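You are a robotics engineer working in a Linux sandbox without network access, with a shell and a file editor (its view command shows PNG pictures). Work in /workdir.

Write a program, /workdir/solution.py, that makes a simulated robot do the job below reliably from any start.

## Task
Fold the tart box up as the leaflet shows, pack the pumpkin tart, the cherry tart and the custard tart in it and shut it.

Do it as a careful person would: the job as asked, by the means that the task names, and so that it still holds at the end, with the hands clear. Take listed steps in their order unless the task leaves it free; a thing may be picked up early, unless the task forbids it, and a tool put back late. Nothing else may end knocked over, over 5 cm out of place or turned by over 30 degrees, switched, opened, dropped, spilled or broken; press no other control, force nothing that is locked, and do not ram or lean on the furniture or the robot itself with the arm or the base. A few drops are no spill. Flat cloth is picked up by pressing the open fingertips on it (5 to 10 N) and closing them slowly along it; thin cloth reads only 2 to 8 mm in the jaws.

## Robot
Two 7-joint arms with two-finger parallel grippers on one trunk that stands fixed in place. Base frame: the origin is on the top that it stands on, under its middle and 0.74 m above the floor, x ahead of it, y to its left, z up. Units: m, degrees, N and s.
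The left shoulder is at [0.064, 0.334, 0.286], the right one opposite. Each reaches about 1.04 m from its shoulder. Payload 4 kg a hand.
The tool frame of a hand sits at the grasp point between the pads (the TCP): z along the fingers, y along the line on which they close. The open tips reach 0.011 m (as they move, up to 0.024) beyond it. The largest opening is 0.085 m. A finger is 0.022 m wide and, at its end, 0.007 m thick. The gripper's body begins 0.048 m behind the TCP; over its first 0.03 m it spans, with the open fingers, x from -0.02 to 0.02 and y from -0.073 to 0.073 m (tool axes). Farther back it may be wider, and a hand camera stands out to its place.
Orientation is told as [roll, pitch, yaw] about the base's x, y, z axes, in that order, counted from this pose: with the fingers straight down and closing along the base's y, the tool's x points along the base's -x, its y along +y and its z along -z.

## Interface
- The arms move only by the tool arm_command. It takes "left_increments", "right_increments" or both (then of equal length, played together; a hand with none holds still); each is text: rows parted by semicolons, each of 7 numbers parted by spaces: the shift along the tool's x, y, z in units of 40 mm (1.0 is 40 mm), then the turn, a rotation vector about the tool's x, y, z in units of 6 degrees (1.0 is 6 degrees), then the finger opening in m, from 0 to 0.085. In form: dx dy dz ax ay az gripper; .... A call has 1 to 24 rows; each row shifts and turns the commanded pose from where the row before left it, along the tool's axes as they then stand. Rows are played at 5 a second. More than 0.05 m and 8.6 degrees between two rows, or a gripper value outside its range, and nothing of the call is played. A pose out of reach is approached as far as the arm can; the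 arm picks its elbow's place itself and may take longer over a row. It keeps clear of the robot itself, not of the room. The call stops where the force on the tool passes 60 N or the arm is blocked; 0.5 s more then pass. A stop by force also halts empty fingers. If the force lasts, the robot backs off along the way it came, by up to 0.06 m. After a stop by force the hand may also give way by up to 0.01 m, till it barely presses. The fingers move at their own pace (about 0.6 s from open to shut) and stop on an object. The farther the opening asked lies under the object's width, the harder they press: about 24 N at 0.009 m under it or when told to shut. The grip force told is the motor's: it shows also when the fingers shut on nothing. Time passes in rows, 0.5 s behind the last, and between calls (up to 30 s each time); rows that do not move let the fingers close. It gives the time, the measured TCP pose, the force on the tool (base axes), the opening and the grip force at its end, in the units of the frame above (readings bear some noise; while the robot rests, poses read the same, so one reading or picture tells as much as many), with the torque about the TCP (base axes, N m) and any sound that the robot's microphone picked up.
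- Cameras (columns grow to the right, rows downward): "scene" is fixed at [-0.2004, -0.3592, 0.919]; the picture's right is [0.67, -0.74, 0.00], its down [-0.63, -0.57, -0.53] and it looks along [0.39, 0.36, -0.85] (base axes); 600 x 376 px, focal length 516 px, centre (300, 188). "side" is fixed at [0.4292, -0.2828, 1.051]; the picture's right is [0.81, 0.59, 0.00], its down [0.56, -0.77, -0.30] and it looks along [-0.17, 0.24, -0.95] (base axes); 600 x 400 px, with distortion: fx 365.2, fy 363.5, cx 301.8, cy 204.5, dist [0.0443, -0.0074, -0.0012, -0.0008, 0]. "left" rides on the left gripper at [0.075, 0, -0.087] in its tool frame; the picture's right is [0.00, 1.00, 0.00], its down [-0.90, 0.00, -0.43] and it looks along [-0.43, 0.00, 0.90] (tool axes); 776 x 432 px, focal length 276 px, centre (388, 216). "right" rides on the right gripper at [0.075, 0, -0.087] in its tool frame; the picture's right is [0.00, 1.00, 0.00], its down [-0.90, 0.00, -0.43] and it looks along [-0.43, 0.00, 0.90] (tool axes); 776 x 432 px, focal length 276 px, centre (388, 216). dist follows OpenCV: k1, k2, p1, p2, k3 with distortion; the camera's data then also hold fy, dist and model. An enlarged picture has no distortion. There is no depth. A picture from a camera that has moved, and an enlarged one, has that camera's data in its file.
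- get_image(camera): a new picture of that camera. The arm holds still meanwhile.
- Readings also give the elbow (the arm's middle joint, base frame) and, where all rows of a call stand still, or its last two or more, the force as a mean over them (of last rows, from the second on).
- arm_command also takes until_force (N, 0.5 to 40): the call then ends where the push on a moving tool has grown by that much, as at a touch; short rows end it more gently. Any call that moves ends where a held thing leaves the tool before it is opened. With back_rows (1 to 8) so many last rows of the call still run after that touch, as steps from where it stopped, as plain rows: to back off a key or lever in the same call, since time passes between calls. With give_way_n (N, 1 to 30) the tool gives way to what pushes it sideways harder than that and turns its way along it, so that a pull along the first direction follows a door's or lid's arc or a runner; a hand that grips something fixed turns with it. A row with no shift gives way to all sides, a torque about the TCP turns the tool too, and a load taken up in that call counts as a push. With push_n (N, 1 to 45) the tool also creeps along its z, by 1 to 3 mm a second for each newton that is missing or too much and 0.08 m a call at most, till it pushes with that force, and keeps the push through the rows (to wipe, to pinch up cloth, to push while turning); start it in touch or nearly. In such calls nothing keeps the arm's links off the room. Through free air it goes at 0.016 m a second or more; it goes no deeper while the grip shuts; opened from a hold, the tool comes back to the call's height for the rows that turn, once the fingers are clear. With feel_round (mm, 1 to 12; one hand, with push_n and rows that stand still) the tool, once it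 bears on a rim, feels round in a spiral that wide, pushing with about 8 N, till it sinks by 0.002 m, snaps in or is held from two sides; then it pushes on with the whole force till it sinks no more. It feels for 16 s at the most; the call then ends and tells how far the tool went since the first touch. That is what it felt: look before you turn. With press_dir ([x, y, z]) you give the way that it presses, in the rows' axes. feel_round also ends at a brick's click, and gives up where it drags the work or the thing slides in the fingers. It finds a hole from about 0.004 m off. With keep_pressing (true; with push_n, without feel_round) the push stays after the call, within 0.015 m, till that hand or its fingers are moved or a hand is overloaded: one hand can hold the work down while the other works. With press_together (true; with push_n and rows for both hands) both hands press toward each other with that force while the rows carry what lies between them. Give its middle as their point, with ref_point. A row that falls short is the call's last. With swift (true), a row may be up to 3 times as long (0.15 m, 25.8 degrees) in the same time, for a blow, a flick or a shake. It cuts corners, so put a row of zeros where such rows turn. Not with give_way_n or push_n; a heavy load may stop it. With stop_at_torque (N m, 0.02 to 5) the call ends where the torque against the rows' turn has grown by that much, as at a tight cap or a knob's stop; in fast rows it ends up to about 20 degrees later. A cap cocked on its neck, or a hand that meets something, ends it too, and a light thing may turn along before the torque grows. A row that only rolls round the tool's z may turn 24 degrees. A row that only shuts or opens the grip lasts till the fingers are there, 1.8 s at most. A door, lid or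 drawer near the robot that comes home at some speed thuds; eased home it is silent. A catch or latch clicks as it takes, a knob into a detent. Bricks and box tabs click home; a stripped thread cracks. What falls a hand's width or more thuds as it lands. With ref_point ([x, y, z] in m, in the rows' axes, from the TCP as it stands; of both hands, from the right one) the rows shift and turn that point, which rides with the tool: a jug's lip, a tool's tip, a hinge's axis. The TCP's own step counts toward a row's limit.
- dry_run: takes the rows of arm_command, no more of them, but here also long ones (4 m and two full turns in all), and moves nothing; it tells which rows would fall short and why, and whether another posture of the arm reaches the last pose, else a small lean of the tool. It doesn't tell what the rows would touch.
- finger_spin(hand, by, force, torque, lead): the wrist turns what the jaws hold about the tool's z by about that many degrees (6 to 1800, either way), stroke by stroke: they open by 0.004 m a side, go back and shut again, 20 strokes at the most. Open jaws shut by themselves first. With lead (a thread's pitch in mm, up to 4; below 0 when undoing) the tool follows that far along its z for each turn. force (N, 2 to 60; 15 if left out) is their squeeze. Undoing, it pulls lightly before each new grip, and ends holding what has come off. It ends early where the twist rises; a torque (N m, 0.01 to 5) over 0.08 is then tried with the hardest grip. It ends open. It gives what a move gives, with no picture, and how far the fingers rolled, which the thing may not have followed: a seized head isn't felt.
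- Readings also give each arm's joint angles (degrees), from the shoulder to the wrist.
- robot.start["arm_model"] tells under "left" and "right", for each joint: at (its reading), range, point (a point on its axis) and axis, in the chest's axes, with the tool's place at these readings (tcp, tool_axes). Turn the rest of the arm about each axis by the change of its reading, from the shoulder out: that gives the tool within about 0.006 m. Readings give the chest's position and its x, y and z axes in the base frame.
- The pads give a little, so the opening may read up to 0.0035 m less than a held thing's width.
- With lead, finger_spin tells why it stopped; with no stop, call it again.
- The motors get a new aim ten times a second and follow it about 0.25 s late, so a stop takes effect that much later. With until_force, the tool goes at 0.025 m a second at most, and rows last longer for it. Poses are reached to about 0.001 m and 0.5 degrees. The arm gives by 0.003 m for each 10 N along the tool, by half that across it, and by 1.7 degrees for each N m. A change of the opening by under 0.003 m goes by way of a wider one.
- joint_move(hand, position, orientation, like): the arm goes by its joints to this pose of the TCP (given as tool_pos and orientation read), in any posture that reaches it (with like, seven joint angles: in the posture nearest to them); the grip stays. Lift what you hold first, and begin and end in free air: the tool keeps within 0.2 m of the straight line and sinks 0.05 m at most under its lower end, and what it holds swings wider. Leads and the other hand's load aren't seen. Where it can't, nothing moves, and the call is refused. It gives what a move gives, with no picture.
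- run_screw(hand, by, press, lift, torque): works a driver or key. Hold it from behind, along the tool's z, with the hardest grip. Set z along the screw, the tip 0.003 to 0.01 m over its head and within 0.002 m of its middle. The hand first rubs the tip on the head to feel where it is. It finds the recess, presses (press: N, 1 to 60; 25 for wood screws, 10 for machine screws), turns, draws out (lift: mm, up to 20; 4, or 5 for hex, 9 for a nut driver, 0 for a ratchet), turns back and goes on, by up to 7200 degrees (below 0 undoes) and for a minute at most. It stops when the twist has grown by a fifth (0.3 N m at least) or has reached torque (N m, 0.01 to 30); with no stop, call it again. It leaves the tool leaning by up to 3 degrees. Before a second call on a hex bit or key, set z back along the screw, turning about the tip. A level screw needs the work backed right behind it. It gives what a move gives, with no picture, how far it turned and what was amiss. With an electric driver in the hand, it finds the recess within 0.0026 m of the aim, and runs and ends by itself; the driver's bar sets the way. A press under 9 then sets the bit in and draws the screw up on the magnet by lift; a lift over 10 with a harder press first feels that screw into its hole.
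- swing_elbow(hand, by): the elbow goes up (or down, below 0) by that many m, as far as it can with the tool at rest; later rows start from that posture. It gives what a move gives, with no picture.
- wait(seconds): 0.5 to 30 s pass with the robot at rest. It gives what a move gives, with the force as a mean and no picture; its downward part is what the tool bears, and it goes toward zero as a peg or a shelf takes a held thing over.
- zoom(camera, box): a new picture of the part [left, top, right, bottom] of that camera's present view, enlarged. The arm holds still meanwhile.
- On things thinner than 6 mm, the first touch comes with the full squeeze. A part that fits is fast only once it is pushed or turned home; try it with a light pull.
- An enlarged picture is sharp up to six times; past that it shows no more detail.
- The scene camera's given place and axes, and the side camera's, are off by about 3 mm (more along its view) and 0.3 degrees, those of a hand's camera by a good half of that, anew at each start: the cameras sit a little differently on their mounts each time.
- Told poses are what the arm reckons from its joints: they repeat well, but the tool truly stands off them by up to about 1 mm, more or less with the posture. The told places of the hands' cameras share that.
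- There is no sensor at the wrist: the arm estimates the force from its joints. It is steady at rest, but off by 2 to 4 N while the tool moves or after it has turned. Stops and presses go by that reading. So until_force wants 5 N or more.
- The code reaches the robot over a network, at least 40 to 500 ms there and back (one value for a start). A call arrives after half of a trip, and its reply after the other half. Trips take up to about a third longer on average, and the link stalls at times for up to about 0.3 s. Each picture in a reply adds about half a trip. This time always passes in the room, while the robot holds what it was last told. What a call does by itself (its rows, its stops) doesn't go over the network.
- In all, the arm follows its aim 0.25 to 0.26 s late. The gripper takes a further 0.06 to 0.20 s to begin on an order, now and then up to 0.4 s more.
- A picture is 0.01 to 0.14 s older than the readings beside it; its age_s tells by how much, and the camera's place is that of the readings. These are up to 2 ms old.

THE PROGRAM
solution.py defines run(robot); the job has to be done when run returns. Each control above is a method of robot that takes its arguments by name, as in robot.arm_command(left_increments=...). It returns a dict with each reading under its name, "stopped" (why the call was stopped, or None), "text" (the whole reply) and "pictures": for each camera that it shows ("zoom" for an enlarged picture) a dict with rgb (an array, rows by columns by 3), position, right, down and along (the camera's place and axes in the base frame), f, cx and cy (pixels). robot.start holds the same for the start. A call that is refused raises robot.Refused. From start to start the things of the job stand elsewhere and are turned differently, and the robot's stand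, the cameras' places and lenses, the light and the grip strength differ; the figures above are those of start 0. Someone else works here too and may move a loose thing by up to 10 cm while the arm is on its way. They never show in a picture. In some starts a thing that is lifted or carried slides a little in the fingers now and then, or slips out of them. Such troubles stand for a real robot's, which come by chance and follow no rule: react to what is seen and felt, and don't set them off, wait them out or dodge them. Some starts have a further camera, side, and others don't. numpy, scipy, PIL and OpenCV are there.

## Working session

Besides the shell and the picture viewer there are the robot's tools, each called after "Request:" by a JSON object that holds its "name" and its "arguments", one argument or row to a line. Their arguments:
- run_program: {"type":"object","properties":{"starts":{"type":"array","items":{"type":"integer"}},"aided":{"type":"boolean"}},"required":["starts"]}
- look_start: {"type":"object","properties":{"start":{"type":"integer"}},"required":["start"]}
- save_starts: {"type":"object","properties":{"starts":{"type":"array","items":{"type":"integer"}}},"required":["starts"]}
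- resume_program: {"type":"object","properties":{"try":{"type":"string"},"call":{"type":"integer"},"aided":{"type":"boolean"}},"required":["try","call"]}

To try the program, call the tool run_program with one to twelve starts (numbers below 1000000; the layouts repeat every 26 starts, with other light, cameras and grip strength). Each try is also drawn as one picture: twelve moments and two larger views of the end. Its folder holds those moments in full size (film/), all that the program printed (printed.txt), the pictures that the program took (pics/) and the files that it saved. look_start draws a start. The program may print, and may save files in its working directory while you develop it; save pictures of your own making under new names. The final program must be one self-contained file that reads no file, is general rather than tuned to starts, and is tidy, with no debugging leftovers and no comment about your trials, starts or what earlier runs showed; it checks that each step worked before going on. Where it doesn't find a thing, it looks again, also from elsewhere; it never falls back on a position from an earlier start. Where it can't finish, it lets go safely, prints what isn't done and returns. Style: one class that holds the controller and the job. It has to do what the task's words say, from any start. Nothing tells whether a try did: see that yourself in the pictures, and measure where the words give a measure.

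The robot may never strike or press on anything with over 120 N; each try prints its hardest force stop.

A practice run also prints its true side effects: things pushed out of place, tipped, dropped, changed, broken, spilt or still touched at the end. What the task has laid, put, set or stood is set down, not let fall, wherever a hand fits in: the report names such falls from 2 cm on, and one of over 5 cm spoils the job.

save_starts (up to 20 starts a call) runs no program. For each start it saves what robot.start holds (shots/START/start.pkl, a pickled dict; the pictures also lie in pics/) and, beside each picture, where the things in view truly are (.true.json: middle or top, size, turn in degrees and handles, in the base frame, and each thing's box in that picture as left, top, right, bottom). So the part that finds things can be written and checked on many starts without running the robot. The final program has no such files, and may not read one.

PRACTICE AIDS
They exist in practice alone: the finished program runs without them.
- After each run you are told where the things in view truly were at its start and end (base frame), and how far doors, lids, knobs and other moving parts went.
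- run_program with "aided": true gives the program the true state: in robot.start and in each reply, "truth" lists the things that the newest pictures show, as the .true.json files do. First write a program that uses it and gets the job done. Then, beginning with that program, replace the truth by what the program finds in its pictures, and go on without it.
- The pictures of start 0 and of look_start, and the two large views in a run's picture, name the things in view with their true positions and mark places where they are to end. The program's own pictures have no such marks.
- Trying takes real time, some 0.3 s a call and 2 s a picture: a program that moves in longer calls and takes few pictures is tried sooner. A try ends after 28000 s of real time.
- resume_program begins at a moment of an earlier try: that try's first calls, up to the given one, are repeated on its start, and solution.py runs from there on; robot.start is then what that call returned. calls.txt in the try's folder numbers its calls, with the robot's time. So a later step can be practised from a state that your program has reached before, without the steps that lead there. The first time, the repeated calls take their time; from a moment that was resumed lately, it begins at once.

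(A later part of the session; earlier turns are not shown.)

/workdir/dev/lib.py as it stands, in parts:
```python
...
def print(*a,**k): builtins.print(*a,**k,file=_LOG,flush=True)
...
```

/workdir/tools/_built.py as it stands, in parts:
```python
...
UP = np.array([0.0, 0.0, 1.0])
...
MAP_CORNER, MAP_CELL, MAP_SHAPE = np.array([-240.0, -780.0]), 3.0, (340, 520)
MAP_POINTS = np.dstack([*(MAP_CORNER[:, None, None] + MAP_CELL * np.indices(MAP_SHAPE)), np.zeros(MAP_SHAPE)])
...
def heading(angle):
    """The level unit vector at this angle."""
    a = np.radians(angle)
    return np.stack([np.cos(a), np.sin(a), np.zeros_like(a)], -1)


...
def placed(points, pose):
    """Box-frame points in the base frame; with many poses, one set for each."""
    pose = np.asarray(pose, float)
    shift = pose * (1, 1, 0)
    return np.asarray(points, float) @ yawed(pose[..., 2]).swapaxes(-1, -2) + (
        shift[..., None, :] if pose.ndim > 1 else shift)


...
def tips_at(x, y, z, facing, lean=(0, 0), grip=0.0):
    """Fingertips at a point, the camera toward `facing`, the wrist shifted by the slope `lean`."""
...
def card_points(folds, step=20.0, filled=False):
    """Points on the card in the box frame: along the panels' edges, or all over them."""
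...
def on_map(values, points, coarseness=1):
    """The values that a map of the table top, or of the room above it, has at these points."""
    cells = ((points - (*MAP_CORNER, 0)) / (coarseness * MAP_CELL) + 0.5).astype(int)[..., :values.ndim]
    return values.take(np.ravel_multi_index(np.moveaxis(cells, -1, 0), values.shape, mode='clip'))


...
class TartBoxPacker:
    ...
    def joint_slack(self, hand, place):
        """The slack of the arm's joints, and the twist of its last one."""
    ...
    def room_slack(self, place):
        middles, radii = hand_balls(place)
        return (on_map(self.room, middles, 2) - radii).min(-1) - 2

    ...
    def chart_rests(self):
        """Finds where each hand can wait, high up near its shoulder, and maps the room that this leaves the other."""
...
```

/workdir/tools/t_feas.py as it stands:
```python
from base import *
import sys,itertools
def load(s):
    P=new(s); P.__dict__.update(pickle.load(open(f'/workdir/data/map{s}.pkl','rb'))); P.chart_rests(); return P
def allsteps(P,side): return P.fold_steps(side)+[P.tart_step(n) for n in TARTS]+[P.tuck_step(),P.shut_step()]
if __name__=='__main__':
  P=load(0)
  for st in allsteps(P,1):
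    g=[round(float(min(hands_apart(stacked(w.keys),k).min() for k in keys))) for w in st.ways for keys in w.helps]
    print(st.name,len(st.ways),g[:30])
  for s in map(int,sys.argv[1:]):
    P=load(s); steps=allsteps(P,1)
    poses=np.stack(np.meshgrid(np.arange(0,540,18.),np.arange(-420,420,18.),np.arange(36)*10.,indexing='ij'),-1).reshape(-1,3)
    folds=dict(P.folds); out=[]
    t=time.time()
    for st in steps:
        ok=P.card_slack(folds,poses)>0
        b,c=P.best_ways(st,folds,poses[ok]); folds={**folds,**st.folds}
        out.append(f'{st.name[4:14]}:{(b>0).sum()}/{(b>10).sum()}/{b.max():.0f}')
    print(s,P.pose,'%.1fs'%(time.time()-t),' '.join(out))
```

Request:
{"name": "run_program", "arguments": {
  "starts": [149]
}}

```text
start 149: the program ran to its end; ended at 19 s after 13 calls; force stops 0; side effects: none; picture: runs/070_start149/film.png
truly, at the start (base frame, m): tart box middle [0.207, 0.198, 0.002], turned 148.0 degrees; pumpkin tart middle [0.465, 0.518, 0.019], turned 102.0 degrees; tart box inside top [0.206, 0.197, 0.003], turned 148.0 degrees; cherry tart middle [0.381, 0.499, 0.019], turned 102.0 degrees; custard tart middle [0.297, 0.481, 0.019], turned 102.0 degrees; tart box leaflet middle [0.416, -0.119, 0.133], turned -150.0 degrees; tart box left back ear middle [0.245, 0.061, 0.002], turned to 0.0 degrees (shut 90.0, open 0.0); tart box left side middle [0.296, 0.144, 0.002], turned to 0.0 degrees (shut 90.0, open 0.0); tart board middle [0.381, 0.499, 0.005], turned 102.0 degrees; tart box left lid wing middle [0.187, -0.015, 0.002], turned to 0.0 degrees (shut 90.0, open 0.0); tart box left front ear middle [0.347, 0.228, 0.002], turned to -0.0 degrees (shut 90.0, open 0.0); tart box back wall middle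 [0.156, 0.115, 0.002], turned to -0.0 degrees (shut 90.0, open 0.0); tart box lid middle [0.108, 0.037, 0.002], turned to 0.0 degrees (shut 90.0, open 0.0); tart box front wall middle [0.258, 0.281, 0.002], turned to -0.0 degrees (shut 90.0, open 0.0); tart box wall top middle [0.27, 0.302, 0.002], turned to -0.0 degrees (shut 90.0, open 0.0); tart box inner wall middle [0.282, 0.322, 0.002], turned to 0.0 degrees (shut 90.0, open 0.0)
truly, at the end (base frame, m): tart box middle [0.207, 0.198, 0.002], turned 148.0 degrees; pumpkin tart middle [0.465, 0.518, 0.019], turned 102.0 degrees; tart box inside top [0.206, 0.197, 0.003], turned 148.0 degrees; cherry tart middle [0.381, 0.499, 0.019], turned 102.0 degrees; custard tart middle [0.297, 0.481, 0.019], turned 102.0 degrees; tart box leaflet middle [0.416, -0.119, 0.133], turned -150.0 degrees; tart box left side middle [0.296, 0.144, 0.002], turned to 0.0 degrees (shut 90.0, open 0.0); tart box left front ear middle [0.347, 0.228, 0.002], turned to -0.0 degrees (shut 90.0, open 0.0); tart box left back ear middle [0.245, 0.061, 0.002], turned to 0.0 degrees (shut 90.0, open 0.0); tart box front wall middle [0.258, 0.281, 0.002], turned to -0.0 degrees (shut 90.0, open 0.0); tart box wall top middle [0.27, 0.302, 0.002], turned to -0.0 degrees (shut 90.0, open 0.0); tart box inner wall middle [0.282, 0.322, 0.002], turned to 0.0 degrees (shut 90.0, open 0.0); tart box back wall middle [0.156, 0.115, 0.002], turned to -0.0 degrees (shut 90.0, open 0.0); tart box left lid wing middle [0.187, -0.015, 0.002], turned to 0.0 degrees (shut 90.0, open 0.0); tart box right side middle [0.117, 0.253, 0.002], turned to 0.0 degrees (shut 90.0, open 0.0); tart box right front ear middle [0.169, 0.337, 0.002], turned to -0.0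 degrees (shut 90.0, open 0.0)
truly, parts that move: tart box left back ear turns from 90 (shut) to 0 (open) degrees: 0 at the start, 0 to 0 on the way, 0 at the end; tart box left side turns from 90 (shut) to 0 (open) degrees: 0 at the start, 0 to 0 on the way, 0 at the end; tart box left lid wing turns from 90 (shut) to 0 (open) degrees: 0 at the start, 0 to 0 on the way, 0 at the end; tart box left front ear turns from 90 (shut) to 0 (open) degrees: -0 at the start, -0 to -0 on the way, -0 at the end; tart box back wall turns from 90 (shut) to 0 (open) degrees: -0 at the start, -0 to -0 on the way, -0 at the end; tart box lid turns from 90 (shut) to 0 (open) degrees: 0 at the start, 0 to 0 on the way, 0 at the end; tart box front wall turns from 90 (shut) to 0 (open) degrees: -0 at the start, -0 to -0 on the way, -0 at the end; tart box wall top turns from 90 (shut) to 0 (open) degrees: -0 at the start, -0 to -0 on the way, -0 at the end
```

```bash
cd /workdir/tools; cat > w2.py <<'EOF'
from t_why import *
ims=[]
for f in ('070_start149','067_start97'):
    P=new(19); P.__dict__.update(pickle.load(open(f'/workdir/runs/{f}/map.pkl','rb')))
    try: P.chart_rests()
    except Exception as e: pass
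    print(P.lean_room)
    hand,side='right',-1
    for height in (240,320):
        for radius, angle in ((290, -20), (290, 10), (250, -40), (250, 5), (220, -45), (220, 35), (185, -20), (185, 10),(185, 70)):
            p=tips_at(*(P.shoulder[hand] + radius * heading(side * angle))[:2], height, side * (angle + 115))
            print((height,radius,angle),'%d/%d'%(P.joint_slack(hand,p)[0],P.room_slack(p)),end=' ')
    print()
    im=np.zeros(MAP_SHAPE+(3,),np.uint8); im[P.free]=(90,90,90); im[P.table>0,1]+=60
    for p in placed(card_points(P.folds,5),P.pose): im[tuple(((p[:2]-MAP_CORNER)/3).astype(int))]=(255,255,0)
    for z,c in ((10,(255,0,0)),(350,(0,0,255))):
        r=on_map(P.room,MAP_POINTS+z*UP,2); im[np.abs(r)<3.1]=c
    ims.append(im[::-1,::-1])
sc=np.array(Image.open('/workdir/runs/070_start149/film.png').convert('RGB').crop((0,600,640,1000)).resize((520,340)))
pics=sorted(glob.glob('/workdir/runs/070_start149/pics/*right*.png'))
r=[np.array(Image.open(p).convert('RGB').resize((520,290))) for p in pics[-3:]]
Image.fromarray(np.vstack([np.hstack(ims),np.hstack([sc[:290],r[0]]),np.hstack(r[1:])])).save('/tmp/m.png')
EOF
python w2.py
```

```text
{'left': np.int64(82), 'right': np.int64(58)}
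(240, 290, -20) 63/-54 (240, 290, 10) 63/-138 (240, 250, -40) 22/-54 (240, 250, 5) 22/-100 (240, 220, -45) -8/-36 (240, 220, 35) -8/-117 (240, 185, -20) -47/-54 (240, 185, 10) -47/-71 (240, 185, 70) -47/-66 (320, 290, -20) 38/-44 (320, 290, 10) 38/-138 (320, 250, -40) -2/24 (320, 250, 5) -2/-100 (320, 220, -45) -33/24 (320, 220, 35) -33/-117 (320, 185, -20) -69/-4 (320, 185, 10) -69/-71 (320, 185, 70) -69/-66 
{'left': np.int64(82), 'right': np.int64(67)}
(240, 290, -20) 72/-44 (240, 290, 10) 72/-139 (240, 250, -40) 31/-54 (240, 250, 5) 31/-100 (240, 220, -45) 0/-42 (240, 220, 35) 0/-121 (240, 185, -20) -38/-46 (240, 185, 10) -38/-71 (240, 185, 70) -38/-57 (320, 290, -20) 47/-44 (320, 290, 10) 47/-139 (320, 250, -40) 6/24 (320, 250, 5) 6/-100 (320, 220, -45) -24/24 (320, 220, 35) -24/-121 (320, 185, -20) -60/-4 (320, 185, 10) -60/-71 (320, 185, 70) -60/-57 
```

View /tmp/m.png

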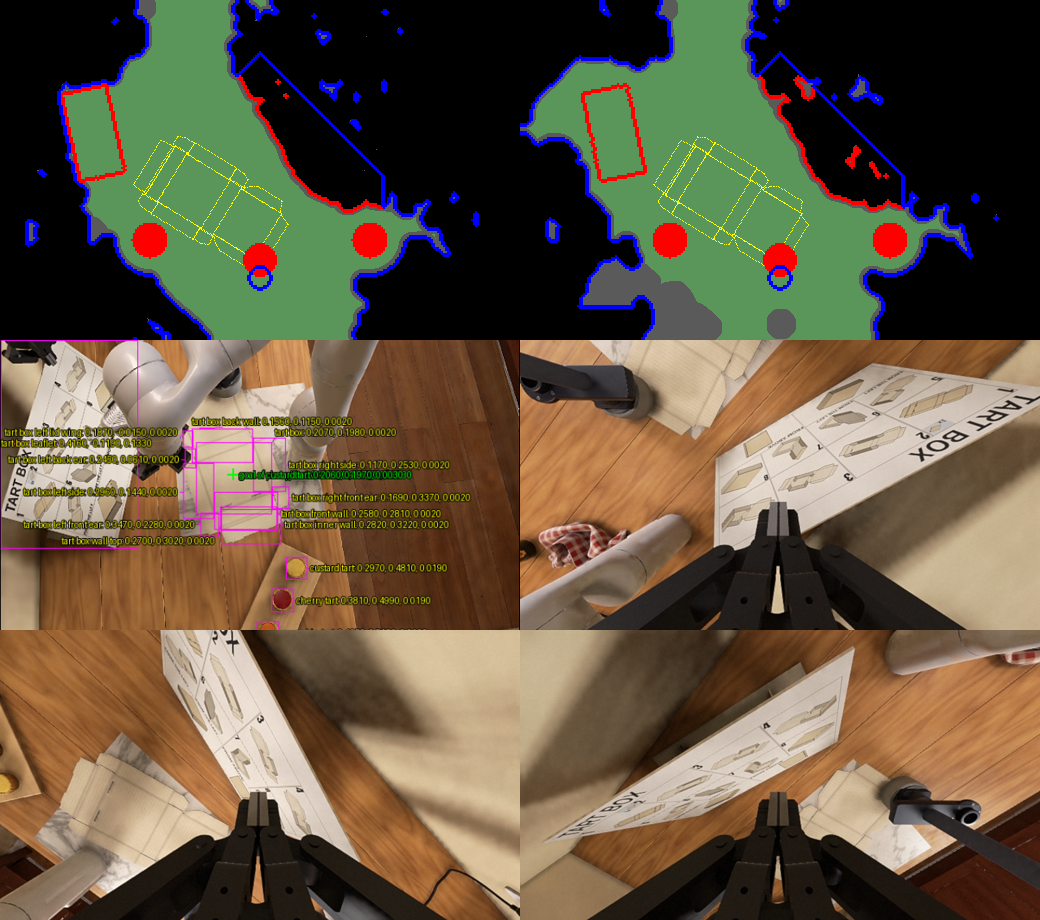

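```bash
cd /workdir; wc -l src/*; grep -n "def " src/c_plan.py
```

```text
  344 src/a_head.py
  169 src/b_ctl.py
  288 src/c_plan.py
  322 src/d_see.py
  167 src/e_look.py
  463 src/f_job.py
    2 src/z_run.py
 1755 total
4:    def arm_line(self, hand, place):
13:    def joint_slack(self, hand, place):
28:    def room_slack(self, place):
32:    def hand_slack(self, hand, place):
35:    def link_gaps(self, hand, place, other):
44:    def arms_apart(self, hand, place, other):
47:    def robot_apart(self, hand, place, other):
50:    def chart_rests(self):
65:    def alone_slack(self, hand, place):
69:    def off_card(self, place, card):
74:    def card_slack(self, folds, poses):
84:    def crossing(self, hand, start, goal, height, bulge):
103:    def leg(self, hand, start, goal, other=None):
122:    def travel(self, goals):
149:    def travel_alone(self, hand, places):
160:    def keys_slack(self, hand, keys, poses, most, least=LEAST_SLACK, alone=False):
181:    def best_ways(self, step, folds, poses):
209:    def help_slack(work, keys, walls):
219:    def holds_to_move(folds):
230:    def plan_moves(self, steps):
```

```bash
cd /workdir; cat src/c_plan.py
```

```text
    # ================================================================ room to move
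    # Each slack is in mm, or scaled to count alike.

    def arm_line(self, hand, place):
        """The shoulder, the elbow and the wrist, with the elbow up."""
        shoulder, wrist = self.shoulder[hand], place.point - WRIST * place.axes[..., 2]
        length = np.linalg.norm(wrist - shoulder, axis=-1, keepdims=True)
        along = np.minimum((UPPER_ARM ** 2 + length ** 2 - FOREARM ** 2) / (2 * length), UPPER_ARM)
        out = (wrist - shoulder) / length
        return shoulder, shoulder + out * along + unit(UP - out * out[..., 2:]) * np.sqrt(
            UPPER_ARM ** 2 - along ** 2), wrist

    def joint_slack(self, hand, place):
        """The slack of the arm's joints, and the twist of its last one."""
        shoulder, elbow, wrist = self.arm_line(hand, place)
        down, forearm, side = place.axes[..., 2], unit(wrist - elbow), unit(np.cross(UP, wrist - shoulder))
        length = np.linalg.norm(wrist - shoulder, axis=-1)
        bend = np.degrees(np.arctan2(dot(np.cross(forearm, down), side), dot(forearm, down)))
        swerve = np.degrees(np.abs(np.arcsin(dot(down, side))))
        twist = np.degrees(np.arctan2(dot(forearm, place.axes[..., 1]), dot(forearm, place.axes[..., 0])))
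        # The arm has to pass in front of the mast once it reaches in as far as that.
        inward = -np.sign(shoulder[1])
        mast = np.maximum(inward * dot(MAST_AT_ELBOW - shoulder, side) - 60, -inward * wrist[..., 1] - 90)
        lean = self.lean_room[hand] + dot(elbow - shoulder, np.cross(side, UP))
        return np.min([length - 254, 718 - length, 3 * (bend - 4), 2 * (110 - bend), 3 * (2.5 * bend - swerve),
                       1.5 * (168 - np.abs(twist)), mast, lean], 0), twist

    def room_slack(self, place):
        middles, radii = hand_balls(place)
        return (on_map(self.room, middles, 2) - radii).min(-1) - 2

    def hand_slack(self, hand, place):
        return np.minimum(self.joint_slack(hand, place)[0], self.room_slack(place))

    def link_gaps(self, hand, place, other):
        """The gaps between the two arms' links; the last is that between the hands, taken as rods."""
        links = []
        for side, where in ((hand, place), (OTHER[hand], other)):
            joints = [*self.arm_line(side, where), where.point - 100 * where.axes[..., 2]]
            links.append(list(zip(joints, joints[1:], LINK_GIRTHS)))
        return np.array(np.broadcast_arrays(*(segment_gap(*a, *b) - max(girth_a, girth_b)
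                                              for (*a, girth_a), (*b, girth_b) in itertools.product(*links))))

    def arms_apart(self, hand, place, other):
        return self.link_gaps(hand, place, other)[:-1].min(0)

    def robot_apart(self, hand, place, other):
        return np.minimum(self.arms_apart(hand, place, other), hands_apart(place, other))

    def chart_rests(self):
        """Finds where each hand can wait, high up near its shoulder, and maps the room that this leaves the other."""
        for hand, side in zip(HANDS, (1, -1)):
            # No camera sees behind the shoulder, so the elbow may lean back only as far as there is room beside it.
            beside = self.shoulder[hand] + np.array([(50, side * out, 0) for out in range(300)])
            self.lean_room[hand] = max(np.cumprod(on_map(self.free, beside)).sum() - 100, 35)
            places = [tips_at(*(self.shoulder[hand] + radius * heading(side * angle))[:2], height, side * (angle + 115))
                      for height in (240, 320) for radius, angle in (
                          (290, -20), (290, 10), (250, -40), (250, 5), (220, -45), (220, 35), (185, -20), (185, 10),
                          (185, 70))]
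            self.rests[hand] = [place for place in places if self.hand_slack(hand, place) > 5]
            work = Place(MAP_POINTS[::4, ::4] + 90 * UP, FINGERS_DOWN, 0)
            gaps = np.array([self.link_gaps(OTHER[hand], work, rest).min(0) for rest in self.rests[hand]])
            self.elbow_room[OTHER[hand]] = np.minimum.accumulate(gaps[..., ::side], 2)[..., ::side].max(0)

    def alone_slack(self, hand, place):
        """The slack that a working hand has from the other one at rest."""
        return on_map(self.elbow_room[hand], place.point - 0.7 * WRIST * place.axes[..., 2], 4)

    def off_card(self, place, card):
        """The slack between a hand and the standing parts of the box."""
        middles, radii = hand_balls(place)
        return (card.query(in_box(middles, self.pose))[0] - radii).min(-1) - 8

    def card_slack(self, folds, poses):
        """The slack of the card in the room, and of its footing on the table."""
        if len(poses) > 3000:
            return np.concatenate([self.card_slack(folds, part) for part in np.array_split(poses, 4)])
        feet = [(x, y, 0) for x in (-60, 60) for y in (-55, 55 if folds['back'] > 20 else 110)]
        return np.minimum(1.5 * (on_map(self.room, placed(card_points(folds, 30), poses), 2).min(-1) - 5),
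                          on_map(self.table, placed(feet, poses)).min(-1))

    # ================================================================ travelling

    def crossing(self, hand, start, goal, height, bulge):
        """A path up to a height, across it in a bow, and down."""
        ends = np.array([(*place.point[:2], max(place.point[2], height)) for place in (start, goal)])
        both = stacked([start, goal])
        arm, twist = bearing(self.arm_line(hand, both)[2] - self.shoulder[hand]), self.joint_slack(hand, both)[1]
        twist += wrap(bearing(both.axes[..., 0]) - arm - twist)
        spin = wrap(arm[1] - arm[0]) + twist[1] - twist[0]
        tilt = Rotation.from_matrix(start.axes.T @ yawed(-spin) @ goal.axes).as_rotvec()
        count = max(np.hypot(np.linalg.norm(ends[1] - ends[0]), 3 * bulge) / 34,
                    np.hypot(spin, np.degrees(np.linalg.norm(tilt))) / 8.3)
        share = np.linspace(0, 1, int(count) + 2)
        across = ends[0] + np.outer(share, ends[1] - ends[0]) + np.outer(
            bulge * np.sin(np.pi * share), heading(bearing(ends[1] - ends[0]) + 90))
        up, down = (np.linspace(place.point, end, int(np.ceil((end - place.point)[2] / 34)), endpoint=False)
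                    for place, end in zip((start, goal), ends))
        share = np.r_[np.zeros(len(up)), share, np.ones(len(down))]
        axes = yawed(share * spin) @ start.axes @ Rotation.from_rotvec(np.outer(share, tilt)).as_matrix()
        return Place(np.vstack([up, across, down[::-1]]), axes, max(start.grip, goal.grip))

    def leg(self, hand, start, goal, other=None):
        """The best path of one hand past the room, the card and the other hand, and its cost."""
        best, card = (np.inf, None), card_above(self.folds, 50)
        for height, bulge in itertools.product((0, 130, 170, 210, 260, 370), (0, 50, -50, 120, -120)):
            path = self.crossing(hand, start, goal, height, bulge)
            rows = np.arange(len(path.point))
            if len(rows) + 0.5 >= best[0]:
                continue
            slack = np.minimum(self.hand_slack(hand, path), self.off_card(path, card))
            if other is not None:
                slack = np.minimum(slack, self.robot_apart(hand, path, other))
            # A tight start or goal excuses the rows next to it.
            excuse = np.maximum(8 - slack[0] - 1.5 * rows, min(8 - slack[-1], 16) - 1.5 * rows[::-1])
            least = (slack + excuse.clip(0)).min()
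            cost = len(rows) + 50 * np.exp(-least / 5) if least > LEAST_SLACK else np.inf
            if cost < best[0]:
                best = (cost, [Place(point, axes, goal.grip) for point, axes in zip(path.point, path.axes)])
        return best

    def travel(self, goals):
        """Brings both hands to base-frame places: together if they can, else in turn, if need be by way of a rest."""
        paths = {hand: self.leg(hand, self.aim[hand], goals[hand])[1] for hand in HANDS}
        balked, self.balked = self.balked, None
        if all(paths.values()) and not balked:
            rows = max(map(len, paths.values()))
            paths = {hand: path + path[-1:] * (rows - len(path)) for hand, path in paths.items()}
            gaps = self.robot_apart('left', stacked(paths['left']), stacked(paths['right']))
            if gaps.min() > min(15, gaps[0] - 1, gaps[-1] - 1):
                self.move(paths, 45)
                return self.resync(*HANDS)
        orders = [[(hand, goals[hand]), (OTHER[hand], goals[OTHER[hand]])] for hand in HANDS]
        orders += [[(order[1][0], rest)] + order for order in orders for rest in self.rests[order[1][0]]]
        best = (np.inf, [])
        for order in orders:
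            places, total, legs = dict(self.aim), 200 * (order[0][0] == balked), []
            for hand, goal in order:
                if total < best[0]:
                    cost, path = self.leg(hand, places[hand], goal, places[OTHER[hand]])
                    places[hand], total, legs = goal, total + cost, legs + [{hand: path}]
            best = min(best, (total, legs), key=lambda option: option[0])
        if not best[1]:
            raise Trouble('the hands found no clear path')
        for leg in best[1]:
            self.move(leg, 45)
        return self.resync(*HANDS)

    def travel_alone(self, hand, places):
        """Brings one hand to the first of its base-frame places, and the other out of the way of them all."""
        idle = OTHER[hand]
        rests = [self.aim[idle]] * int(fingertips(self.aim[idle])[2] > 230) + self.rests[idle]
        gaps = [min(self.robot_apart(hand, stacked(places), rest).min(), 40) for rest in rests]
        if max(gaps) < 3 * LEAST_SLACK:
            raise Trouble('the idle hand found no place out of the way')
        self.travel({hand: places[0], idle: rests[np.argmax(gaps)]})

    # ================================================================ where the box has to lie

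    def keys_slack(self, hand, keys, poses, most, least=LEAST_SLACK, alone=False):
        """For each box pose, the slack of a hand at its key places, which it must reach without unwinding.

        The slack is at most `most`, and is not worked out further once it is down to `least`.
        """
        slack, twist = np.minimum(np.full(len(poses), AMPLE_SLACK), most), np.full(len(poses), np.nan)
        for key in keys:
            live = np.flatnonzero(slack > least)
            place = in_base(key, poses[live])
            joints, turned = self.joint_slack(hand, place)
            slack[live] = np.minimum(slack[live], np.where(np.abs(turned - twist[live]) > 180, -np.inf, joints))
            twist[live] = turned
            if fingertips(key)[2] < 8:
                slack[live] = np.minimum(slack[live], on_map(self.table, place.point))
            if alone:
                slack[live] = np.minimum(slack[live], self.alone_slack(hand, place))
        for key in keys:
            live = np.flatnonzero(slack > least)
            slack[live] = np.minimum(slack[live], self.room_slack(in_base(key, poses[live])))
        return slack

    def best_ways(self, step, folds, poses):
        """For each box pose, the best slack for a step and what gives it: the numbers of hand, way and help."""
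        best, choice = np.full(len(poses), LEAST_SLACK), np.zeros((len(poses), 3), int)
        card = np.minimum(self.card_slack(folds, poses), self.card_slack({**folds, **step.folds}, poses))
        if step.tart and not self.boxed(step.tart):
            tart = dot(yawed(-poses[:, 2]), (self.tarts[step.tart] - poses * (1, 1, 0))[:, None])
            card = np.minimum(card, spatial.KDTree(card_points(folds, 30)[:, :2]).query(tart[:, :2])[0] - 75)
        walls = card_above(folds, 12)
        for w, way in enumerate(step.ways):
            caps = [self.help_slack(way.keys, keys, walls if step.force else None) for keys in way.helps]
            for h, hand in enumerate(HANDS):
                most = min(way.hands[hand], AMPLE_SLACK - 13 * (self.tried.count((step.name, h, w)) // 2 * 2))
                own = self.keys_slack(hand, way.keys, poses, np.minimum(card, most), best, not way.helps)
                for k, keys in enumerate(way.helps or [None]):
                    live = np.flatnonzero(np.minimum(own, caps[k] if keys else np.inf) > best)
                    slack = own[live]
                    if keys and live.size:
                        slack = self.keys_slack(OTHER[hand], keys, poses[live], np.minimum(slack, caps[k]), best[live])
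                        live, slack = live[slack > best[live]], slack[slack > best[live]]
                        pairs = [*itertools.zip_longest(way.keys, keys, fillvalue=keys[-1]), (way.keys[0], keys[-1])]
                        for pair in pairs if live.size else ():
                            places = [in_base(key, poses[live]) for key in pair]
                            slack = np.minimum(slack, self.arms_apart(hand, *places))
                    choice[live[slack > best[live]]] = h, w, k
                    best[live] = np.maximum(best[live], slack)
        return best, choice

    @staticmethod
    def help_slack(work, keys, walls):
        """The slack of the helping hand from the working one; if it holds the card down, from the walls too."""
        slack = 2 * min(hands_apart(stacked(work), key).min() for key in keys) + 6
        if walls is None:
            return slack
        middles, radii = hand_balls(stacked(keys))
        lean = np.linalg.norm(keys[-1].axes[:2, 2])
        return min(slack, 3 * (walls.query(middles)[0] - radii).min() + 12, AMPLE_SLACK - 25 * lean)

    @staticmethod
    def holds_to_move(folds):
        """Box-frame places by which the box can be moved: pressed on while it is flat, else pinched by a wall."""
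        if folds['lid'] > 55:
            return []
        pinches = [tips_at(84 * s, -25, 12, facing, grip=30)
                   for s in (1, -1) if folds['side', s] > 60 for facing in (90, -90)]
        if folds['inner'] > 60:
            pinches += [tips_at(45 * s, -73, 12, facing, grip=30) for s in (1, -1) for facing in (0, 180)]
        return pinches or [tips_at(x, y, CARD, facing) for facing in (45, 135, 225, 315)
                           for x, y in ((0, 0), (55, 0), (-55, 0), (0, -50), (0, 50), (0, 160), (0, 230))]

    def plan_moves(self, steps):
        """Chooses for each step a pose for the box, so that it has room and is moved little.

        Gives the plan's cost and, for each step, the pose before it and the moves that lead on from there: the hand,
        its hold and the box's poses on the way.
        """
        xs, ys = (np.arange(low + (at - low) % 18, high, 18) for at, low, high in zip(self.pose, (0, -420), (540, 420)))
        yaws = self.pose[2] + np.arange(36) * 10.0
        poses = np.stack(np.meshgrid(xs, ys, yaws, indexing='ij'), -1)
        stages = list(itertools.accumulate([self.folds] + [step.folds for step in steps], lambda a, b: {**a, **b}))
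        tightest = min(0, self.card_slack(self.folds, self.pose) - 1)
        usable = np.max([self.card_slack(folds, poses.reshape(-1, 3)) for folds in (stages[0], stages[-1])], 0)
        usable = usable.reshape(poses.shape[:3]) > tightest
        poses, count = poses[usable], usable.sum()
        number = np.pad(np.where(usable, np.cumsum(usable).reshape(usable.shape) - 1, -1), ((1,), (1,), (0,)),
                        constant_values=-1)
        pairs = []
        for offset in list(itertools.product((-1, 0, 1), repeat=3))[:13]:
            twin = np.roll(number, offset, (0, 1, 2))
            pairs.append(np.column_stack([number.ravel(), twin.ravel()])[((number >= 0) & (twin >= 0)).ravel()])
        one, two = np.vstack(pairs).astype(np.int32).T
        stride = np.linalg.norm(wrap(poses[one] - poses[two]) * (1, 1, 1.5), axis=1) / 400
        value, plans, known = np.zeros(count), [], {}
        for step, folds in reversed(list(zip(steps, stages))):
            slack = self.best_ways(step, folds, poses)[0]
            value += np.where(slack > LEAST_SLACK, 8 * np.exp(-slack / 7), 1000 if step is not steps[0] else 1e6)
            # Layer 0 of the graph is the box at rest, each other layer the box in one hold; the last node is the goal.
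            holds = list(itertools.product(HANDS, self.holds_to_move(folds)))
            card, nodes = self.card_slack(folds, poses), np.arange(count, dtype=np.int32)
            goal = (len(holds) + 1) * count
            edges = [(np.full_like(nodes, goal), nodes, value + 1)]
            for layer, (hand, hold) in enumerate(holds, 1):
                key = hand, hold.point.tobytes(), hold.axes.tobytes()
                if key not in known:
                    # A fingertip that drags the flat blank cannot turn it.
                    most = np.where((poses[:, 2] == yaws[0]) | (hold.grip > 0), AMPLE_SLACK, LEAST_SLACK)
                    known[key] = self.keys_slack(hand, [hold], poses, most, alone=True)
                fits = (known[key] > 3) & (card > (tightest if step is steps[0] else 0))
                toll = 1 + 6 * np.exp(-np.minimum(known[key], card).clip(-20) / 7)
                go = fits[one] & fits[two]
                edges += [(nodes[fits], nodes[fits] + layer * count, 0.7 + 0.3 * toll[fits]),
                          (one[go] + layer * count, two[go] + layer * count,
                           stride[go] * (toll[one[go]] + toll[two[go]]) / 2)]
            a, b, cost = map(np.concatenate, zip(*edges))
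            value, onward = csgraph.dijkstra(sparse.csr_matrix((cost, (a, b)), (goal + 1,) * 2), directed=False,
                                             indices=goal, return_predecessors=True)
            value = value[:count] - 1
            plans.insert(0, (holds, onward, goal))
        node, plan = np.argmin(np.linalg.norm(poses - self.pose, axis=1)), {}
        total = value[node]
        for step, (holds, onward, goal) in zip(steps, plans):
            route = [node]
            while onward[route[-1]] != goal:
                route.append(onward[route[-1]])
            plan[step.name] = poses[node], [(*holds[layer - 1], poses[np.array(list(part)) % count])
                                            for layer, part in itertools.groupby(route, lambda n: n // count) if layer]
            node = route[-1]
        return total, plan
```

```bash
cd /workdir; cat tools/tf.sh; cat tools/t_why.py; ls runs | tail -30; cat src/e_look.py
```

```text
#!/bin/bash
# offline flow on many maps in parallel
cd /workdir/tools; python -c "import base"; printf '%s\n' "$@" | xargs -P 2 -I{} sh -c 'OMP_NUM_THREADS=1 python t_flow.py {} > /tmp/flow_{}.txt 2>&1'; for k in "$@"; do tr '\n' ' ' < /tmp/flow_$k.txt | sed 's/  */ /g' | cut -c1-600; echo; done
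from t_feas import *
def loadrun(k):
    P=new(k); P.__dict__.update(pickle.load(open(sorted(glob.glob(f'/workdir/runs/*_start{k}/map.pkl'))[0],'rb'))); P.chart_rests(); return P
def why(P,st,folds,pose,n=4):
    rows=[]; walls=card_above(folds,12)
    for hand,(w,way) in itertools.product(HANDS,enumerate(st.ways)):
        for k,keys in enumerate(way.helps or [None]):
            c={'card':float(min(P.card_slack(folds,pose),P.card_slack({**folds,**st.folds},pose)))}
            for tag,h,ks in (('w',hand,way.keys),('h',OTHER[hand],keys or [])):
                for i,key in enumerate(ks):
                    pl=in_base(key,pose)
                    c[f'{tag}{i}joint']=float(P.joint_slack(h,pl)[0]); c[f'{tag}{i}room']=float(P.room_slack(pl))
                    if fingertips(key)[2]<8: c[f'{tag}{i}table']=float(on_map(P.table,pl.point))
            if keys: c['arms']=float(min(P.arms_apart(hand,in_base(key,pose),in_base(keys[-1],pose)) for key in way.keys)); c['help']=P.help_slack(way.keys,keys,walls)
            rows.append((min(c.values()),hand,w,k,{a:round(b) for a,b in c.items() if b<3}))
    return sorted(rows,key=lambda r:-r[0])[:n]
if __name__=='__main__':
    P=loadrun(int(sys.argv[1])); print(P.pose,P.lean_room,{h:len(r) for h,r in P.rests.items()})
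    xs,ys=np.arange(60,330,18.),np.arange(-260,100,18.)
    poses=np.stack(np.meshgrid(xs,ys,[P.pose[2]],indexing='ij'),-1).reshape(-1,3)
    print('ys',ys.astype(int))
    print('card'); print(np.column_stack([xs,P.card_slack(P.folds,poses).reshape(len(xs),-1).clip(-99,99)]).astype(int))
    for side in (1,-1):
        print('side',side); print(np.column_stack([xs,P.best_ways(P.side_step(side),P.folds,poses)[0].reshape(len(xs),-1)]).astype(int))
    im=np.zeros(MAP_SHAPE+(3,),np.uint8); im[P.free]=(90,90,90); im[P.table>0,1]+=60
    for p in placed(card_points(P.folds,5),P.pose): im[tuple(((p[:2]-MAP_CORNER)/3).astype(int))]=(255,255,0)
    for z,c in ((10,(255,0,0)),(150,(0,0,255))):
        r=on_map(P.room,MAP_POINTS+z*UP,2); im[np.abs(r)<3.1]=c
    Image.fromarray(im[::-1,::-1]).resize((1040,680),0).save('/tmp/m.png')
067_start88
067_start89
067_start90
067_start91
067_start92
067_start93
067_start97
067_start98
068_start106
068_start108
068_start109
068_start112
068_start113
068_start119
068_start120
068_start121
068_start122
068_start125
068_start127
069_start131
069_start132
069_start133
069_start136
069_start137
069_start147
069_start149
069_start150
069_start152
069_start154
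070_start149

    # ================================================================ looking

    def survey(self):
        """Pictures of the whole table from high up, three from each hand."""
        rounds, views = {}, []
        for hand, side in zip(HANDS, (1, -1)):
            places = [tips_at(x, side * y, 335, side * facing, -lean * heading(side * facing)[:2])
                      for x, y, facing, lean in ((325, 160, 90, 0.08), (360, 150, 0, 0.25), (340, 160, -90, 0.25))]
            rounds[hand] = places[::-1] if self.reading(hand, 'joint angles')[6] > -25 else places
        if self.room is None:
            first, second = sorted(HANDS, key=lambda hand: self.aim[hand].point @ self.shoulder[hand])
            try:
                self.jump(first, rounds[first][0])
            except self.robot.Refused:
                first, second = second, first
                self.jump(first, rounds[first][0])
            self.jump(second, rounds[second][0])
        else:
            self.travel({hand: rounds[hand][0] for hand in HANDS})
        for stop in range(3):
            self.move({hand: [rounds[hand][stop]] for hand in HANDS})
            views += [self.snap(hand) for hand in HANDS]
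        self.resync(*HANDS)
        return views

    def view_of(self, point, avoid=()):
        """Brings a hand over a point and takes a picture; `avoid` lists camera places that were used before."""
        choices = []
        for hand, angle, radius, height, facing in itertools.product(
                HANDS, range(0, 360, 45), (40, 110, 190), (200, 320), (-50, 0, 50)):
            place = tips_at(*(point + radius * heading(angle))[:2], height, angle + facing)
            lens = place.point + place.axes @ (75, 0, -87)
            if self.hand_slack(hand, place) > 8 and all(np.linalg.norm(lens - used) > 130 for used in avoid):
                choices.append((radius + abs(height - 320) / 2 + abs(abs(facing) - 50) / 2, hand, place))
        if not choices:
            raise Trouble('no camera can be brought there')
        _, hand, place = min(choices, key=lambda choice: choice[0])
        self.travel_alone(hand, [place])
        return self.snap(hand)

    def find_box(self, views):
        """The best fit of the box, folded as it is, anywhere on the table."""
        slack = {name: 3.0 if self.folds[name] > 10 else 0.5 for name in CREASES}
        return best_of(self.fit_box(views, pose, self.folds, slack) for pose in self.search_box(
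            views, (250, 0), np.array([260, 440]), np.arange(-180, 180, 2.5)))

    def find_tarts(self, views, names, centre=(250, 0), half=(400, 720)):
        """The middles of the named tarts' tops, as far as the views show them."""
        found, merits = {}, {}
        for view in views:
            lens = self.camera(view)[0]
            for name, point, merit in self.spot_tarts(view, centre, half, BOARD_HEIGHT + TART_TOP):
                merit += unit(lens - point)[2]
                if name in names and merit > merits.get(name, 0):
                    height = self.height_under(point) + TART_TOP
                    found[name], merits[name] = lens + (point - lens) * (height - lens[2]) / (point - lens)[2], merit
        return found

    def height_under(self, point):
        """The height of what a tart at this point stands on: the board, the card or the table."""
        if outside_by(PANELS['floor'][1], in_box(point, self.pose)) < 0:
            return CARD
        return BOARD_HEIGHT * (self.board is None or outside_by(BOARD_OUTLINE, in_box(point, self.board)) < 0)

    def boxed(self, name):
        """Whether this tart was last seen within the box's walls."""
        return outside_by(PANELS['floor'][1], in_box(self.tarts[name], self.pose)) < -18

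    def chart(self, views):
        """Finds the tarts and their board in the views, and maps the room round them."""
        self.tarts = self.find_tarts(views, TARTS)
        if self.tarts:
            points, normals = along_outline(BOARD_OUTLINE, 5.0)
            self.board = self.sweep(views, points + UP * BOARD_HEIGHT, bearing(normals),
                                    np.median(list(self.tarts.values()), 0)[:2], np.array([100, 100]),
                                    np.arange(-90, 90, 3.0))[0]
        self.chart_table(views)
        self.chart_room()

    def take_stock(self):
        """Finds the flat blank and the tarts, and learns the cameras' errors and the room."""
        for _ in range(2):
            views = self.survey()
            pose = self.find_box(views).pose
            self.learn_tint(views, pose)
            fit = self.fit_box(views, pose, self.folds, dict.fromkeys(CREASES, 0.3), learn=True)
            if fit.agreement > 0.7:
                break
        else:
            raise Trouble('the blank was not found')
        self.pose = fit.pose
        self.chart(views)
        for turn_number in range(4):
            if len(self.tarts) == len(TARTS) and all(self.free_at(tart, 75) for tart in self.tarts.values()):
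                return
            spot = np.mean(list(self.tarts.values()), 0) if self.tarts else (220, 480 * (-1) ** turn_number, 0)
            views.append(self.view_of(np.array(spot), [view.origin for view in views[6:]]))
            self.chart(views)
        if len(self.tarts) < len(TARTS):
            raise Trouble('not every tart was found')

    def free_at(self, point, radius):
        return self.free[near_points([point], radius)].all()

    def glance(self):
        """Makes sure, from where the hands are, that the box still lies where it did."""
        fit, _ = self.see_box([self.snap(hand) for hand in HANDS], {}, 30)
        if fit.agreement < 0.45 or self.distance(self.pose, fit.pose) > 12:
            raise Trouble('the box is not where it was')
        self.pose = fit.pose

    def look(self, worked=()):
        """Lifts the hands and finds the box and its folds again, from elsewhere too if that leaves a doubt."""
        self.lift_hands(*HANDS, height=card_points(self.folds)[:, 2].max().clip(40, 140) + 150)
        views = [self.snap(hand) for hand in HANDS]
        fit, sure = self.see_box(views, worked)
        with contextlib.suppress(Trouble):
            while not sure and len(views) < 4:
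                views.append(self.view_of(self.pose * (1, 1, 0), [view.origin for view in views]))
                fit, sure = self.see_box(views, worked)
        if fit.agreement < 0.6:
            views = self.survey()
            self.pose = self.find_box(views).pose
            fit, _ = self.see_box(views, worked)
        if fit.agreement < 0.55:
            raise Trouble('the box was not found')
        self.pose, self.folds = fit.pose, fit.folds
        return views

    @staticmethod
    def distance(one, two):
        return np.linalg.norm((one - two)[:2]) + 2.5 * abs(wrap(one[2] - two[2]))

    def see_box(self, views, worked, trust=3):
        """The best fit of the box to these views, and whether they leave no doubt of it.

        `worked` holds the angles to which creases were to be folded; they may have stayed anywhere short of them.
        A fit that is not as expected has to beat one that is by the score `trust`.
        """
        def fit_from(pose, folds):
            fit = self.fit_box(views, pose, folds, slack)
            return fit._replace(score=fit.score - trust * differs(fit, self.pose, self.folds))

        def differs(fit, pose, folds):
            return self.distance(fit.pose, pose) > 7 or any(abs(fit.folds[name] - folds[name]) > 15 for name in worked)

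        if self.folds['inner'] > 80 and 'inner' not in worked:
            self.folds.update(LOCKED_FOLDS)
        slack = {name: 12.0 if name in worked else 4.0 if self.folds[name] > 10 else 1.0 for name in CREASES}
        fits = [fit_from(self.pose, self.folds)]
        if fits[0].agreement < 0.84:
            fits += [fit_from(self.pose + 13 * heading(self.pose[2] + way), self.folds) for way in range(0, 360, 45)]
        for half, spin, enough in ((44, 14, 0.78), (130, 44, 0.7)):
            if best_of(fits).agreement < enough:
                fits += [fit_from(pose, self.folds) for pose in self.search_box(
                    views, self.pose[:2], np.array([half, half]), self.pose[2] + np.arange(-spin, spin, 2))]
        for _ in range(2 if worked else 0):
            best = fit_from(best_of(fits).pose, best_of(fits).folds)
            guesses = [{name: share * worked[name] for name in worked} for share in np.arange(10) / 8]
            fits = [best] + [fit for fit in fits if self.distance(fit.pose, best.pose) > 7] + [
                fit_from(best.pose, {**best.folds, **guess}) for guess in guesses]
        best = best_of(fits)
        lead = best.score - max([0] + [fit.score for fit in fits if differs(fit, best.pose, best.folds)])
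        witnesses = sum(len(self.edges_in(view, best.pose, best.folds).index) > 50 for view in views)
        clear_lead = lead > (25 if differs(best, best.pose, self.folds) else 6)
        return best, best.agreement > 0.68 and best.doubt < 2.2 and clear_lead and witnesses > bool(worked)
```

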